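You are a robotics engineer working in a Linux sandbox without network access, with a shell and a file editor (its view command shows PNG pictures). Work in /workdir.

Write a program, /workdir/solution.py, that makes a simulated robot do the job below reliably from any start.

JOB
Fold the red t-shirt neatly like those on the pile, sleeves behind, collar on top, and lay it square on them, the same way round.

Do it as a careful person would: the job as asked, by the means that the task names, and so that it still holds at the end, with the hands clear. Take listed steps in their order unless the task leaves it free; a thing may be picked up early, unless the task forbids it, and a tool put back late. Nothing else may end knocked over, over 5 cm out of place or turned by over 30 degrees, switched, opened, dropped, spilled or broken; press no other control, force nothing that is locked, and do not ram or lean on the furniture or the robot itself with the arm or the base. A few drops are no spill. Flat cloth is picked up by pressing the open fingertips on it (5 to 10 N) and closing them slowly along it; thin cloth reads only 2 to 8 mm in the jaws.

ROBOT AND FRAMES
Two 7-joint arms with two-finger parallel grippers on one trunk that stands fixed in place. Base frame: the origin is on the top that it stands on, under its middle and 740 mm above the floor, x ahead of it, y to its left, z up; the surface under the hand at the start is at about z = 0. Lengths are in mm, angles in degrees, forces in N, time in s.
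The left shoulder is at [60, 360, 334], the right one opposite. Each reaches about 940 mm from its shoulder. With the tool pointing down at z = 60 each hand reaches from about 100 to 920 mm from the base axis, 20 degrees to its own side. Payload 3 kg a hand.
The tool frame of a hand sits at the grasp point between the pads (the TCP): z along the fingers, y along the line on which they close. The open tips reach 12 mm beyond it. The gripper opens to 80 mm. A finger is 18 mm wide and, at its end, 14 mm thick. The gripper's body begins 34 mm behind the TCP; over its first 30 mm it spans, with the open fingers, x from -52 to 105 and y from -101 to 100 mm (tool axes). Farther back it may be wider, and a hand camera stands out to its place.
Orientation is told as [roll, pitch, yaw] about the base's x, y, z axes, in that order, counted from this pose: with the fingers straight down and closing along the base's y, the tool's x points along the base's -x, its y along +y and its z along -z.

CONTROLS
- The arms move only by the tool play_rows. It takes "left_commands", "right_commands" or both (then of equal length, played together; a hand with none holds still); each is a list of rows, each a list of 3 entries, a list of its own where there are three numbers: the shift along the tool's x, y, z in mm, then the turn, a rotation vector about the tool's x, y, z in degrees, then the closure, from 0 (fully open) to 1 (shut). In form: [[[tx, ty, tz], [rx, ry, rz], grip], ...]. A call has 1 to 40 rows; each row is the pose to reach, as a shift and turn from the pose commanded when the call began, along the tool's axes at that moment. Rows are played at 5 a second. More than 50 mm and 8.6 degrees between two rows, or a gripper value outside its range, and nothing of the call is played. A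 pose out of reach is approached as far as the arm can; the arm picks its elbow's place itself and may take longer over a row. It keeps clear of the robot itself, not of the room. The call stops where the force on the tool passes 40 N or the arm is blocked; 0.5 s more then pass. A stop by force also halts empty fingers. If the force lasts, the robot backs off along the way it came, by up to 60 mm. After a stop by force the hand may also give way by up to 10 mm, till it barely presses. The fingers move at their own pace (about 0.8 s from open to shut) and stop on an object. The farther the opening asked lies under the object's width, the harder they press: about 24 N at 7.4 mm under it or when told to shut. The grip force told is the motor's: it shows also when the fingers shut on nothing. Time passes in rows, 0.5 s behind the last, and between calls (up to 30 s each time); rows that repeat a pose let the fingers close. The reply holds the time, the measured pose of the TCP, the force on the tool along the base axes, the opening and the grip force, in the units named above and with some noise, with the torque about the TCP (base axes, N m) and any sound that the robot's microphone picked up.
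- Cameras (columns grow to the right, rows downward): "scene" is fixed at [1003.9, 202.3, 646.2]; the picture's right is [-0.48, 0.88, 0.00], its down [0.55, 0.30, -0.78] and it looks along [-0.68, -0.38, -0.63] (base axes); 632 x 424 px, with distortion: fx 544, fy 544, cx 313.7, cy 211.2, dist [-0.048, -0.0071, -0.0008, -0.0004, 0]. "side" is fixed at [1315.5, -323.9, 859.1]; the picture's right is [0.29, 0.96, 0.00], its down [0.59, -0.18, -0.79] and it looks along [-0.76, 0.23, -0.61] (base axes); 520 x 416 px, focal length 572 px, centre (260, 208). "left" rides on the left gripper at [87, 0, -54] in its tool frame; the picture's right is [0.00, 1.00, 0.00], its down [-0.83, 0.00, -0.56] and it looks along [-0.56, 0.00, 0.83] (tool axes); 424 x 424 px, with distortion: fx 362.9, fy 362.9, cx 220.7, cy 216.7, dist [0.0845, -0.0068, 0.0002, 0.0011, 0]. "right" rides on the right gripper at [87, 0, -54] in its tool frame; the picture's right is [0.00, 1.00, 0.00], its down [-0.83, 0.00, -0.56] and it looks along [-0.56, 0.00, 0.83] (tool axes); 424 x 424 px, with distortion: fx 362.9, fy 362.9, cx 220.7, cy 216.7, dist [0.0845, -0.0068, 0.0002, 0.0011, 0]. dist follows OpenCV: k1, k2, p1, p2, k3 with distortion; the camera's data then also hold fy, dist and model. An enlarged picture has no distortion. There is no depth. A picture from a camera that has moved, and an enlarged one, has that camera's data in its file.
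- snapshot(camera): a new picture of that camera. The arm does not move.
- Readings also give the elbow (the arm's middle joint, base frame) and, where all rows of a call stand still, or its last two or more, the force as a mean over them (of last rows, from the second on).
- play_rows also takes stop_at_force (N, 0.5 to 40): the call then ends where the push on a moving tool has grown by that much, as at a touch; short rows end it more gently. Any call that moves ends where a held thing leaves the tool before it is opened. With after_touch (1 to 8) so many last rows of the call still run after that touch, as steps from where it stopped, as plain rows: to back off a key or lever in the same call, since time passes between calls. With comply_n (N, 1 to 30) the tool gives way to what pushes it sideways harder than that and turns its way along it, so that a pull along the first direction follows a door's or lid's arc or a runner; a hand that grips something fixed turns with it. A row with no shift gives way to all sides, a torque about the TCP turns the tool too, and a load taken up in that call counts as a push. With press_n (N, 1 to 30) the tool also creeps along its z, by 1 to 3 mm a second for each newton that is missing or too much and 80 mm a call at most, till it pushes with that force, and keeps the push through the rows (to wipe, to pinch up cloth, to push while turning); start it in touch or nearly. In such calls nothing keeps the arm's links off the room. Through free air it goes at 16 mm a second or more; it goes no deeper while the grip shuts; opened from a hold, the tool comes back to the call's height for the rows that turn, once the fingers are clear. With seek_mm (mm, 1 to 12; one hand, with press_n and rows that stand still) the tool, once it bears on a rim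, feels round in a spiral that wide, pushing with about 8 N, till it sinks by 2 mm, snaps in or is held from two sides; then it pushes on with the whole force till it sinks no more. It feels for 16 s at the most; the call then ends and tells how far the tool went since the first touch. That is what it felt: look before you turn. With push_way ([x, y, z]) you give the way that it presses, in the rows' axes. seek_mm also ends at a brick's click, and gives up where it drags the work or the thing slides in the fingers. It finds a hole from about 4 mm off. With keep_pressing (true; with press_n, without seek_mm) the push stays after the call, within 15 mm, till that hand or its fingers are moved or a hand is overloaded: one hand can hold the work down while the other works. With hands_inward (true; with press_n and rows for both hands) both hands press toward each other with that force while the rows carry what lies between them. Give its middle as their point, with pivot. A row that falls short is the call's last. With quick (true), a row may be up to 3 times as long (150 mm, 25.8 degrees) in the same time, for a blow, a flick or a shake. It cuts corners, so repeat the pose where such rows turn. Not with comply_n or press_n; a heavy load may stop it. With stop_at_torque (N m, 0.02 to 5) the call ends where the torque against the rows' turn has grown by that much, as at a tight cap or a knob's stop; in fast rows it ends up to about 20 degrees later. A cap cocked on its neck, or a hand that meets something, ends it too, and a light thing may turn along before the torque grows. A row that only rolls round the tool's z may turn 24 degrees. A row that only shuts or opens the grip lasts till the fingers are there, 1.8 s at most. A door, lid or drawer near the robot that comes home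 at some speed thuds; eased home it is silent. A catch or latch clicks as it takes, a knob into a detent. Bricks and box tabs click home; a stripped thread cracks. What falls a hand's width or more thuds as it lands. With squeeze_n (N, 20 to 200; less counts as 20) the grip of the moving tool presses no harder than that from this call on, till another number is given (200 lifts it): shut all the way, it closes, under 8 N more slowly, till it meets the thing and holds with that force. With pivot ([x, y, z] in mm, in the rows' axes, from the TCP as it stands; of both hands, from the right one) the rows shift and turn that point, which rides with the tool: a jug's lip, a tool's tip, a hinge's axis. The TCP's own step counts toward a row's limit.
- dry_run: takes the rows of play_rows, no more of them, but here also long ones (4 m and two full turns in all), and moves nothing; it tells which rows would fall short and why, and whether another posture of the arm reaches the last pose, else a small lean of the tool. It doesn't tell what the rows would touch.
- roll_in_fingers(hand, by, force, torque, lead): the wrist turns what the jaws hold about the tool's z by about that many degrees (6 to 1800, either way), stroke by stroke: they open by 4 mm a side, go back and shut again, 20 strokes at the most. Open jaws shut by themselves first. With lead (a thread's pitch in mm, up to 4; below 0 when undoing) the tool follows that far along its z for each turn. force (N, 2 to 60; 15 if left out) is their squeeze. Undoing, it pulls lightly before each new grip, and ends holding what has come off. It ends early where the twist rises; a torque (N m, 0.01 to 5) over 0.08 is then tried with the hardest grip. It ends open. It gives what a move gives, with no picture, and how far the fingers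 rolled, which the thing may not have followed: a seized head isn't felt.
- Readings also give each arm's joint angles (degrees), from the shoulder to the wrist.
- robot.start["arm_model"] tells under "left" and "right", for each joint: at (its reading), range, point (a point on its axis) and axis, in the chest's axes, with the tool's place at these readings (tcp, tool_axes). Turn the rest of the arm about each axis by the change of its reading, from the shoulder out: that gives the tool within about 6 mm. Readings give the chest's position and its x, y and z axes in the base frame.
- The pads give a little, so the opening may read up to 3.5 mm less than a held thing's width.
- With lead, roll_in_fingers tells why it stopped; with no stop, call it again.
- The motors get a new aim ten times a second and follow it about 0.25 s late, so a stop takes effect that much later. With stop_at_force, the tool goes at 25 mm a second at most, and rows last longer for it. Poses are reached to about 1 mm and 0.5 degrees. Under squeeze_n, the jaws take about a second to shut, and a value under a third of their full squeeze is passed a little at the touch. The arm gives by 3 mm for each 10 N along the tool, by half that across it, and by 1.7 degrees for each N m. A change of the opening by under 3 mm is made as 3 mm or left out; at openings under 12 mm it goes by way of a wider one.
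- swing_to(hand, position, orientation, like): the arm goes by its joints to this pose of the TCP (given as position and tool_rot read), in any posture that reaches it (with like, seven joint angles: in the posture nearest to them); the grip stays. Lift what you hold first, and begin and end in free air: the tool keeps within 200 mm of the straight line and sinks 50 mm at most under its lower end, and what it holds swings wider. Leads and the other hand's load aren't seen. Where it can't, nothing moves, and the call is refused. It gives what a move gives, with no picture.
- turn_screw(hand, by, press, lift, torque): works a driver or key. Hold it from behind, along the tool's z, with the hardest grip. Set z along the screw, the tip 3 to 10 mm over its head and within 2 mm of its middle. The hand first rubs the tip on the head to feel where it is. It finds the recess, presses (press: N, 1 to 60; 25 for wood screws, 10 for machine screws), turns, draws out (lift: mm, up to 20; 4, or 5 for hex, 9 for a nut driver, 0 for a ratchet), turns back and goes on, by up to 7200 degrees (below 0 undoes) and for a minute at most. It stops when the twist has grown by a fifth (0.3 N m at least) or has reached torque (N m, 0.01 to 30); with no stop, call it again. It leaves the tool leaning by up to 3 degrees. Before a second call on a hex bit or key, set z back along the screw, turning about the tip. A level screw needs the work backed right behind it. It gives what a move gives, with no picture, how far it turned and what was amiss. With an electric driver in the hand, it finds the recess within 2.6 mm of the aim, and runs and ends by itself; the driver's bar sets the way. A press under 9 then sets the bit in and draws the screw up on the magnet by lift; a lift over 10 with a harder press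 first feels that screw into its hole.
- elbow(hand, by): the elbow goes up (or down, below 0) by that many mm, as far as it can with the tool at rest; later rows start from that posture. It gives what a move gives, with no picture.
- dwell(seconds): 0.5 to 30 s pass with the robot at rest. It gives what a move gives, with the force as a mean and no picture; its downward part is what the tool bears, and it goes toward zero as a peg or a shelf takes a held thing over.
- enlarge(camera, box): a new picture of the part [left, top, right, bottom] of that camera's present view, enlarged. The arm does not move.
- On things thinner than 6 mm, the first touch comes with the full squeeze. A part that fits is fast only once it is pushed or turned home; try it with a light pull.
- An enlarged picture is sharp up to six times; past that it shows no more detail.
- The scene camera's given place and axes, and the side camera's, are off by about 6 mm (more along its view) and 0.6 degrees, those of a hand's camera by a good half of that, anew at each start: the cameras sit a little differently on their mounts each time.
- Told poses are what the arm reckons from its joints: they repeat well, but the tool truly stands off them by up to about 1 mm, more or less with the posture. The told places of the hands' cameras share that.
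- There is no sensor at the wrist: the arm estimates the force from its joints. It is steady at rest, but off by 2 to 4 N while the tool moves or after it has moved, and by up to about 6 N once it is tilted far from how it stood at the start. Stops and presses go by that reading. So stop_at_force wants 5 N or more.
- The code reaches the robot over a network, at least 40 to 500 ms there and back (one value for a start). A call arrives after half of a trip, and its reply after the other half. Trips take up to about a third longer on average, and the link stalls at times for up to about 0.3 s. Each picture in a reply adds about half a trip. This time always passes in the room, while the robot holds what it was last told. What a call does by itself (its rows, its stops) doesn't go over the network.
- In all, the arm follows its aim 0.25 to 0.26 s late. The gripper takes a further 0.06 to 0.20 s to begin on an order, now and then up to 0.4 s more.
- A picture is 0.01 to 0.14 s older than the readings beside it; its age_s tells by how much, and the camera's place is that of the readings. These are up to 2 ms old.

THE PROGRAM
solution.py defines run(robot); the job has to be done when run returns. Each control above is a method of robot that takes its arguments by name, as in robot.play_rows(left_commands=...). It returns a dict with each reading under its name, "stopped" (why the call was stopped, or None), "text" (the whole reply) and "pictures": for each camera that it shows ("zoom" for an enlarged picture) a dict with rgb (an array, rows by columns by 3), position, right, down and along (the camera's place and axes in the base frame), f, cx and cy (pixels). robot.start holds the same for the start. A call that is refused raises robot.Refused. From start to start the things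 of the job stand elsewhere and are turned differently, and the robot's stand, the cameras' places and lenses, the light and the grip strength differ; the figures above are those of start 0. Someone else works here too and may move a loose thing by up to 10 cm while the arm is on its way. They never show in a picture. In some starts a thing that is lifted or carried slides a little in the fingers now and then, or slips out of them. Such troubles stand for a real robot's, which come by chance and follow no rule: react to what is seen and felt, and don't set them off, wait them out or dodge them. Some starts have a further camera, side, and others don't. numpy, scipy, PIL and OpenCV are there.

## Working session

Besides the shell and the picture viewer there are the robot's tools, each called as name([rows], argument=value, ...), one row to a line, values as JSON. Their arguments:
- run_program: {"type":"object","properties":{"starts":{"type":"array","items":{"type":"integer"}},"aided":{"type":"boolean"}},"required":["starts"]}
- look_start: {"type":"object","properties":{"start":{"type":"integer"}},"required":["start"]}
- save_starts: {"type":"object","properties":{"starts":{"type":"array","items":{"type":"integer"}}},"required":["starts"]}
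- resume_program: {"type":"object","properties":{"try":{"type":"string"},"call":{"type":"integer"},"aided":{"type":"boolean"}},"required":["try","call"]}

Start 0 reads:
clock: 0.0
left_position: [522.0, 170.1, 312.7]
left_tool_rot: [0.0, 0.0, 0.0]
left_ft_force: [0.0, 0.0, 0.0]
left_ft_torque: [0.0, 0.0, 0.0]
left_grip_width: 79.9
left_grip_force: 0.1
left_joint angles: [17.5, -6.9, 4.7, 129.6, 0.7, 57.4, 21.8]
left_elbow: [100.0, 340.0, 658.0]
right_position: [580.3, -321.6, 330.2]
right_tool_rot: [0.0, 0.0, 0.0]
right_ft_force: [0.0, 0.0, 0.0]
right_ft_torque: [0.0, 0.0, 0.0]
right_grip_width: 79.9
right_grip_force: 0.0
right_joint angles: [3.1, -4.2, 1.1, 123.8, 0.1, 60.4, 4.2]
right_elbow: [119.0, -354.8, 655.0]
chest position: [0.0, -0.1, 333.8]
chest axes: [[1.0, -0.0002, 0.0], [0.0002, 1.0, 0.0], [0.0, 0.0, 1.0]]
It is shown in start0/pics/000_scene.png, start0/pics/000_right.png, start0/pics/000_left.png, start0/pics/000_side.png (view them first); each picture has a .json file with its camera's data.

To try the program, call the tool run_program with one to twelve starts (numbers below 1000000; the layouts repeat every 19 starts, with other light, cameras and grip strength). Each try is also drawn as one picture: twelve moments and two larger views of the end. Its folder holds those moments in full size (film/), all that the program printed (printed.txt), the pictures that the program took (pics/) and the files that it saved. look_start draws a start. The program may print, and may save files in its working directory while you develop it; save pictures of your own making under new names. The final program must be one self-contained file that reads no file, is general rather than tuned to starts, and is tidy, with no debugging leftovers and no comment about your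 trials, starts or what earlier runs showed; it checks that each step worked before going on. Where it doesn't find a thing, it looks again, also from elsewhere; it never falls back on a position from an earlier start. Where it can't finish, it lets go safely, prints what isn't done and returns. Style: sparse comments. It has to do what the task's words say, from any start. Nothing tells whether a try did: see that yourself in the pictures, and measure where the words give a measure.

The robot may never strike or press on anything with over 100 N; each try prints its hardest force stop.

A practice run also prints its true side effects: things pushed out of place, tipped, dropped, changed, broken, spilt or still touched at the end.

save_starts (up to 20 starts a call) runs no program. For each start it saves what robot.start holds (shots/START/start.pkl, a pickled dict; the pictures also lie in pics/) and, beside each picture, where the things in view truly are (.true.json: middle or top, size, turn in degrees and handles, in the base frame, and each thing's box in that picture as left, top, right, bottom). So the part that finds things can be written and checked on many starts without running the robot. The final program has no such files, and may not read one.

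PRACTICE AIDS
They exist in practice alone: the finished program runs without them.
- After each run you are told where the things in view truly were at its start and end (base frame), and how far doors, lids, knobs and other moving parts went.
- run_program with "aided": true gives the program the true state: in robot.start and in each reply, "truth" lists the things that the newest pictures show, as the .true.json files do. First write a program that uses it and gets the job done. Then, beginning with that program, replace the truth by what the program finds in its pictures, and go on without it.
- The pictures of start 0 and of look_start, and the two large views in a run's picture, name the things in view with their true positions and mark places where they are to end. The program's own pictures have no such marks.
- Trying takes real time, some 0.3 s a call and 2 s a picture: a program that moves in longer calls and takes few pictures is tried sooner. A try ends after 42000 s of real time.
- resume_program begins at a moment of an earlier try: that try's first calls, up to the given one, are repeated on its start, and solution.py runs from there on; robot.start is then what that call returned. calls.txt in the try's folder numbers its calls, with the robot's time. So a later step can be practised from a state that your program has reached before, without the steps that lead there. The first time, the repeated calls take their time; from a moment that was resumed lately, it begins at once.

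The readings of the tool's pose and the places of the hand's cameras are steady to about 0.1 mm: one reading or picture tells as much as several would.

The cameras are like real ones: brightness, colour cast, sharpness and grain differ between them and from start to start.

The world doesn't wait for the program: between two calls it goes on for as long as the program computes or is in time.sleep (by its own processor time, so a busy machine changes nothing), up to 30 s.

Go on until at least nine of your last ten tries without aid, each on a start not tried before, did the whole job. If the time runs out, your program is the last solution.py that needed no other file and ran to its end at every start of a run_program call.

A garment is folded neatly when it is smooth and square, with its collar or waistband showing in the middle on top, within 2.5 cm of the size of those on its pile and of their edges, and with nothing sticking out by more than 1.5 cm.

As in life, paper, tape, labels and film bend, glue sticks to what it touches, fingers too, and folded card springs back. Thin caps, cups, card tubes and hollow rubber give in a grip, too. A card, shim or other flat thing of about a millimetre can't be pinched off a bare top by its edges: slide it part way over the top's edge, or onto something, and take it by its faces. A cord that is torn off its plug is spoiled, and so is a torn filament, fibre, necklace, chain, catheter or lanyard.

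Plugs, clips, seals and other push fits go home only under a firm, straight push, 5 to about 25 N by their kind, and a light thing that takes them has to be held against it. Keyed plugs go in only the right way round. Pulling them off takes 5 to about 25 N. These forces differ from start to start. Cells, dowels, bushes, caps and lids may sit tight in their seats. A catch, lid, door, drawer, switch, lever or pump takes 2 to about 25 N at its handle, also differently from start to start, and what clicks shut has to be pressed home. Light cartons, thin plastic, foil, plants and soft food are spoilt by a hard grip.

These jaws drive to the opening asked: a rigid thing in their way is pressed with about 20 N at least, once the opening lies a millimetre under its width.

```bash
cd /workdir && ls -laR . | head -50 && cat start0/pics/*.json; nproc; python3 -c "import sys; print(sys.version)"; python3 -c "import cv2, numpy, scipy; print(cv2.__version__, numpy.__version__, scipy.__version__)"
```

```text
.:
total 16
drwxr-xr-x  4 agent agent 4096 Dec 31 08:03 .
drwxr-xr-x 22 root  root  4096 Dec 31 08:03 ..
drwxr-xr-x  2 agent agent 4096 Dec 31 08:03 pics
drwxr-xr-x  3 agent agent 4096 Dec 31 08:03 start0

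./pics:
total 8
drwxr-xr-x 2 agent agent 4096 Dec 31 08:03 .
drwxr-xr-x 4 agent agent 4096 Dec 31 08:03 ..

./start0:
total 12
drwxr-xr-x 3 agent agent 4096 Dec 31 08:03 .
drwxr-xr-x 4 agent agent 4096 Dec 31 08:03 ..
drwxr-xr-x 2 agent agent 4096 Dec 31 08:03 pics

./start0/pics:
total 1176
drwxr-xr-x 2 agent agent   4096 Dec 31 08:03 .
drwxr-xr-x 3 agent agent   4096 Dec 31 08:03 ..
-rw-r--r-- 1 agent agent    269 Jan  1  1970 000_left.json
-rw-r--r-- 1 agent agent 234329 Jan  1  1970 000_left.png
-rw-r--r-- 1 agent agent    269 Jan  1  1970 000_right.json
-rw-r--r-- 1 agent agent 207670 Jan  1  1970 000_right.png
-rw-r--r-- 1 agent agent    276 Jan  1  1970 000_scene.json
-rw-r--r-- 1 agent agent 375024 Jan  1  1970 000_scene.png
-rw-r--r-- 1 agent agent    196 Jan  1  1970 000_side.json
-rw-r--r-- 1 agent agent 354306 Jan  1  1970 000_side.png
{"position": [435.7, 170.4, 365.0], "right": [0.0005, 1.0, 0.0015], "down": [0.8275, -0.0012, 0.5614], "along": [0.5614, 0.001, -0.8275], "f": 362.9, "cx": 220.7, "cy": 216.7, "fy": 362.9, "dist": [0.0845, -0.0068, 0.0002, 0.0011, 0], "model": "radial", "age_s": 0.037}{"position": [493.6, -322.0, 384.5], "right": [-0.0003, 1.0, 0.0003], "down": [0.827, 0.0001, 0.5622], "along": [0.5622, 0.0005, -0.827], "f": 362.9, "cx": 220.7, "cy": 216.7, "fy": 362.9, "dist": [0.0845, -0.0068, 0.0002, 0.0011, 0], "model": "radial", "age_s": 0.048}{"position": [1003.9, 202.3, 646.2], "right": [-0.4836, 0.8753, 0.0], "down": [0.5518, 0.3048, -0.7763], "along": [-0.6795, -0.3754, -0.6303], "f": 544.0, "cx": 313.7, "cy": 211.2, "fy": 544.0, "dist": [-0.048, -0.0071, -0.0008, -0.0004, 0], "model": "radial", "age_s": 0.038}{"position": [1315.5, -323.9, 859.1], "right": [0.2855, 0.9584, 0.0], "down": [0.5887, -0.1754, -0.7891], "along": [-0.7562, 0.2253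, -0.6143], "f": 571.5, "cx": 260.0, "cy": 208.0, "age_s": 0.029}2
3.13.15 (main, Aug  5 2026, 12:25:43) [GCC 15.3.0]
4.12.0 2.3.5 1.16.1
```

View /workdir/start0/pics/000_scene.png

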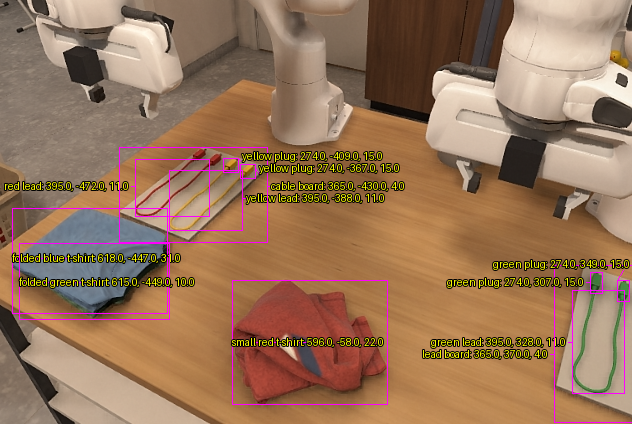

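View /workdir/start0/pics/000_side.png

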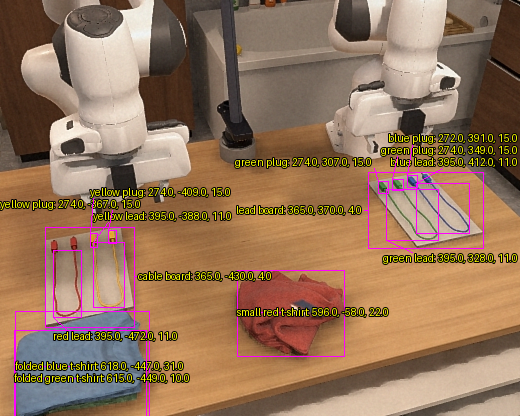

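View /workdir/start0/pics/000_left.png

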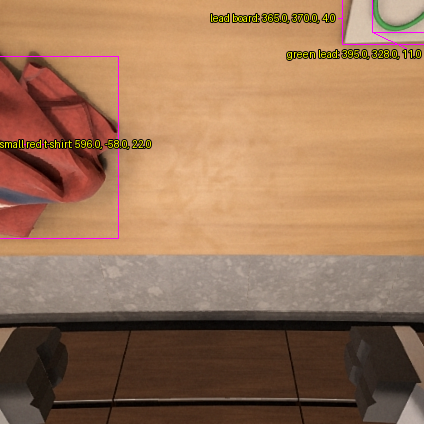

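View /workdir/start0/pics/000_right.png

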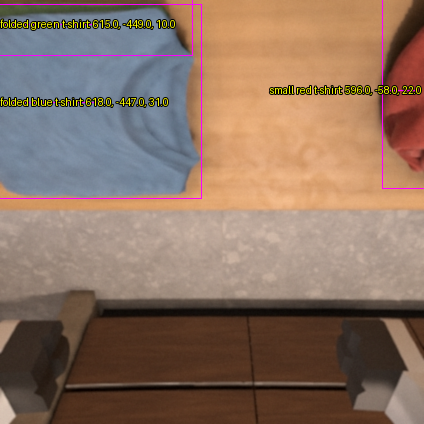

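save_starts(starts=[0,1,2,3,4,5,6,7,8,9,10,11,12,13,14,15,16,17,18])

```text
shots/0: start.pkl, pics/000_scene.true.json, pics/000_right.true.json, pics/000_left.true.json, pics/000_side.true.json
shots/1: start.pkl, pics/000_scene.true.json, pics/000_right.true.json, pics/000_left.true.json, pics/000_side.true.json
shots/2: start.pkl, pics/000_scene.true.json, pics/000_right.true.json, pics/000_left.true.json, pics/000_side.true.json
shots/3: start.pkl, pics/000_scene.true.json, pics/000_right.true.json, pics/000_left.true.json, pics/000_side.true.json
shots/4: start.pkl, pics/000_scene.true.json, pics/000_right.true.json, pics/000_left.true.json, pics/000_side.true.json
shots/5: start.pkl, pics/000_scene.true.json, pics/000_right.true.json, pics/000_left.true.json, pics/000_side.true.json
shots/6: start.pkl, pics/000_scene.true.json, pics/000_right.true.json, pics/000_left.true.json, pics/000_side.true.json
shots/7: start.pkl, pics/000_scene.true.json, pics/000_right.true.json, pics/000_left.true.json, pics/000_side.true.json
shots/8: start.pkl, pics/000_scene.true.json, pics/000_right.true.json, pics/000_left.true.json, pics/000_side.true.json
shots/9: start.pkl, pics/000_scene.true.json, pics/000_right.true.json, pics/000_left.true.json, pics/000_side.true.json
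shots/10: start.pkl, pics/000_scene.true.json, pics/000_right.true.json, pics/000_left.true.json, pics/000_side.true.json
shots/11: start.pkl, pics/000_scene.true.json, pics/000_right.true.json, pics/000_left.true.json, pics/000_side.true.json
shots/12: start.pkl, pics/000_scene.true.json, pics/000_right.true.json, pics/000_left.true.json, pics/000_side.true.json
shots/13: start.pkl, pics/000_scene.true.json, pics/000_right.true.json, pics/000_left.true.json, pics/000_side.true.json
shots/14: start.pkl, pics/000_scene.true.json, pics/000_right.true.json, pics/000_left.true.json, pics/000_side.true.json
shots/15: start.pkl, pics/000_scene.true.json, pics/000_right.true.json, pics/000_left.true.json, pics/000_side.true.json
shots/16: start.pkl, pics/000_scene.true.json, pics/000_right.true.json, pics/000_left.true.json, pics/000_side.true.json
shots/17: start.pkl, pics/000_scene.true.json, pics/000_right.true.json, pics/000_left.true.json, pics/000_side.true.json
shots/18: start.pkl, pics/000_scene.true.json, pics/000_right.true.json, pics/000_left.true.json, pics/000_side.true.json
```

```bash
cd /workdir && ls shots/0 shots/0/pics; cat shots/0/pics/000_scene.true.json; python3 -c "
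import pickle
d=pickle.load(open('shots/0/start.pkl','rb'))
for k,v in d.items():
    if k=='pictures':
        for c,p in v.items(): print(c,{a:(b if a!='rgb' else b.shape) for a,b in p.items()})
    else: print(k,v)
"
```

```text
shots/0:
pics
start.pkl

shots/0/pics:
000_left.json
000_left.png
000_left.true.json
000_right.json
000_right.png
000_right.true.json
000_scene.json
000_scene.png
000_scene.true.json
000_side.json
000_side.png
000_side.true.json
{"time_s": 0.0, "things": [{"name": "small red t-shirt", "centre": [596.0, -58.0, 22.0], "corners": [[707.0, -59.0, 11.0], [576.0, 69.0, 5.0], [485.0, -44.0, 15.0], [572.0, -151.0, 17.0]], "top_z": 65.0, "own_corners": [[541.0, -66.0, 3.0], [601.0, -54.0, 2.0], [610.0, -127.0, 1.0], [586.0, 64.0, 2.0]], "lies_open": 0.22, "neck": [650.0, -38.0, 2.0], "box": [232, 280, 387, 404]}, {"name": "folded blue t-shirt", "centre": [618.0, -447.0, 31.0], "size": [189.0, 229.0, 21.0], "yaw": 1.0, "tilt": 0, "foot_top_z": [21.0, 42.0], "box": [12, 208, 167, 313]}, {"name": "folded green t-shirt", "centre": [615.0, -449.0, 10.0], "size": [189.0, 229.0, 21.0], "yaw": -1.0, "tilt": 0, "foot_top_z": [-2.0, 22.0], "box": [19, 243, 169, 319]}, {"name": "green lead", "centre": [395.0, 328.0, 11.0], "corners": [[479.0, 311.0, 10.0], [477.0, 343.0, 10.0], [296.0, 349.0, 15.0], [296.0, 307.0, 15.0]], "top_z": 15.0, "box": [572, 290, 624, 393]}, {"name": "yellow lead", "centre": [395.0, -388.0, 11.0], "corners": [[476.0, -403.0, 10.0], [479.0, -370.0, 10.0], [296.0, -367.0, 15.0], [296.0, -409.0, 15.0]], "top_z": 15.0, "box": [169, 170, 242, 230]}, {"name": "red lead", "centre": [395.0, -472.0, 11.0], "corners": [[477.0, -488.0, 10.0], [474.0, -451.0, 10.0], [296.0, -451.0, 15.0], [296.0, -493.0, 15.0]], "top_z": 15.0, "box": [135, 159, 209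, 216]}, {"name": "lead board", "centre": [365.0, 370.0, 4.0], "size": [170.0, 260.0, 8.0], "yaw": -90.0, "tilt": 0, "foot_top_z": [0.0, 8.0], "box": [554, 265, 640, 422]}, {"name": "cable board", "centre": [365.0, -430.0, 4.0], "size": [170.0, 260.0, 8.0], "yaw": -90.0, "tilt": 0, "foot_top_z": [0.0, 8.0], "box": [119, 147, 267, 242]}, {"name": "blue lead", "centre": [395.0, 412.0, 11.0], "corners": [[476.0, 397.0, 10.0], [480.0, 424.0, 10.0], [296.0, 433.0, 15.0], [296.0, 391.0, 15.0]], "top_z": 15.0}, {"name": "green plug", "centre": [274.0, 307.0, 15.0], "size": [13.0, 13.0, 48.0], "yaw": -90.0, "tilt": 90, "foot_top_z": [8.0, 21.0], "box": [590, 272, 602, 293]}, {"name": "green plug", "centre": [274.0, 349.0, 15.0], "size": [13.0, 13.0, 48.0], "yaw": -90.0, "tilt": 90, "foot_top_z": [8.0, 21.0], "box": [617, 280, 629, 301]}, {"name": "yellow plug", "centre": [274.0, -367.0, 15.0], "size": [13.0, 13.0, 48.0], "yaw": -90.0, "tilt": 90, "foot_top_z": [8.0, 21.0], "box": [240, 164, 255, 178]}, {"name": "blue plug", "centre": [272.0, 391.0, 15.0], "size": [13.0, 13.0, 52.0], "yaw": -90.0, "tilt": 90, "foot_top_z": [8.0, 21.0]}, {"name": "yellow plug", "centre": [274.0, -409.0, 15.0], "size": [13.0, 13.0, 48.0], "yaw": -90.0, "tilt": 90, "foot_top_z": [8.0, 21.0], "box": [223, 158, 238, 172]}]}stopped None
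text clock: 0.0
left_position: [522.0, 170.1, 312.7]
left_tool_rot: [0.0, 0.0, 0.0]
left_ft_force: [0.0, 0.0, 0.0]
left_ft_torque: [0.0, 0.0, 0.0]
left_grip_width: 79.9
left_grip_force: 0.1
left_joint angles: [17.5, -6.9, 4.7, 129.6, 0.7, 57.4, 21.8]
left_elbow: [100.0, 340.0, 658.0]
right_position: [580.3, -321.6, 330.2]
right_tool_rot: [0.0, 0.0, 0.0]
right_ft_force: [0.0, 0.0, 0.0]
right_ft_torque: [0.0, 0.0, 0.0]
right_grip_width: 79.9
right_grip_force: 0.0
right_joint angles: [3.1, -4.2, 1.1, 123.8, 0.1, 60.4, 4.2]
right_elbow: [119.0, -354.8, 655.0]
chest position: [0.0, -0.1, 333.8]
chest axes: [[1.0, -0.0002, 0.0], [0.0002, 1.0, 0.0], [0.0, 0.0, 1.0]]
clock 0.0
left_position [522.0, 170.1, 312.7]
left_tool_rot [0.0, 0.0, 0.0]
left_ft_force [0.0, 0.0, 0.0]
left_ft_torque [0.0, 0.0, 0.0]
left_grip_width 79.9
left_grip_force 0.1
left_joint angles [17.5, -6.9, 4.7, 129.6, 0.7, 57.4, 21.8]
left_elbow [100.0, 340.0, 658.0]
right_position [580.3, -321.6, 330.2]
right_tool_rot [0.0, 0.0, 0.0]
right_ft_force [0.0, 0.0, 0.0]
right_ft_torque [0.0, 0.0, 0.0]
right_grip_width 79.9
right_grip_force 0.0
right_joint angles [3.1, -4.2, 1.1, 123.8, 0.1, 60.4, 4.2]
right_elbow [119.0, -354.8, 655.0]
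chest position [0.0, -0.1, 333.8]
chest axes [[1.0, -0.0002, 0.0], [0.0002, 1.0, 0.0], [0.0, 0.0, 1.0]]
scene {'position': array([1003.9,  202.3,  646.2]), 'right': array([-0.4836,  0.8753,  0.    ]), 'down': array([ 0.5518,  0.3048, -0.7763]), 'along': array([-0.6795, -0.3754, -0.6303]), 'f': 544.0, 'cx': 313.7, 'cy': 211.2, 'fy': 544.0, 'dist': array([-0.048 , -0.0071, -0.0008, -0.0004,  0.    ]), 'model': 'radial', 'age_s': 0.038, 'rgb': (424, 632, 3)}
right {'position': array([ 493.6, -322. ,  384.5]), 'right': array([-3.e-04,  1.e+00,  3.e-04]), 'down': array([8.270e-01, 1.000e-04, 5.622e-01]), 'along': array([ 5.622e-01,  5.000e-04, -8.270e-01]), 'f': 362.9, 'cx': 220.7, 'cy': 216.7, 'fy': 362.9, 'dist': array([ 0.0845, -0.0068,  0.0002,  0.0011,  0.    ]), 'model': 'radial', 'age_s': 0.048, 'rgb': (424, 424, 3)}
left {'position': array([435.7, 170.4, 365. ]), 'right': array([5.0e-04, 1.0e+00, 1.5e-03]), 'down': array([ 0.8275, -0.0012,  0.5614]), 'along': array([ 0.5614,  0.001 , -0.8275]), 'f': 362.9, 'cx': 220.7, 'cy': 216.7, 'fy': 362.9, 'dist': array([ 0.0845, -0.0068,  0.0002,  0.0011,  0.    ]), 'model': 'radial', 'age_s': 0.037, 'rgb': (424, 424, 3)}
side {'position': array([1315.5, -323.9,  859.1]), 'right': array([0.2855, 0.9584, 0.    ]), 'down': array([ 0.5887, -0.1754, -0.7891]), 'along': array([-0.7562,  0.2253, -0.6143]), 'f': 571.5, 'cx': 260.0, 'cy': 208.0, 'age_s': 0.029, 'rgb': (416, 520, 3)}
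arm_model {'left': {'at': [17.49, -6.93, 4.74, 129.61, 0.65, 57.35, 21.81], 'range': [[-164.0, 164.0], [-99.0, 99.0], [-164.0, 164.0], [6.0, 174.0], [-164.0, 164.0], [-33.0, 179.0], [-209.0, 119.0]], 'point': [[60.0, 360.0, 0.0], [60.0, 360.0, 0.0], [23.6, 371.5, 313.7], [99.4, 340.4, 323.6], [440.4, 202.8, 185.6], [440.4, 202.8, 185.6], [522.0, 170.2, 78.5]], 'axis': [[0.0, 0.0, -1.0], [0.3005, 0.9538, 0.0], [0.1151, -0.0363, -0.9927], [0.3777, 0.9259, 0.01], [-0.7812, 0.3128, 0.5402], [0.372, 0.9282, 0.0004], [0.0007, -0.0007, 1.0]], 'slides': [False, False, False, False, False, False, False], 'tcp': [522.0, 170.2, -21.5], 'tool_axes': [[-1.0, 0.0006, 0.0007], [0.0006, 1.0, 0.0007], [-0.0007, 0.0007, -1.0]]}, 'right': {'at': [3.11, -4.17, 1.09, 123.79, 0.08, 60.38, 4.17], 'range': [[-164.0, 164.0], [-99.0, 99.0], [-164.0, 164.0], [6.0, 174.0], [-164.0, 164.0], [-33.0, 179.0], [-209.0, 119.0]], 'point': [[60.0, -360.0, 0.0], [60.0, -360.0, 0.0], [37.1, -361.2, 315.2], [119.1, -355.2, 321.2], [492.7, -327.9, 203.1], [492.7, -327.9, 203.1], [580.5, -321.5, 96.2]], 'axis': [[0.0, 0.0, 1.0], [-0.0543, 0.9985, 0.0], [-0.0726, -0.004, 0.9974], [-0.0733, 0.9973, -0.0014], [0.8671, 0.0631, -0.4942], [-0.0726, 0.9974, -0.0002], [0.0001, -0.0002, -1.0]], 'slides': [False, False, False, False, False, False, False], 'tcp': [580.5, -321.5, -3.8], 'tool_axes': [[-1.0, 0.0001, -0.0001], [0.0001, 1.0, -0.0002], [0.0001, -0.0002, -1.0]]}}
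```

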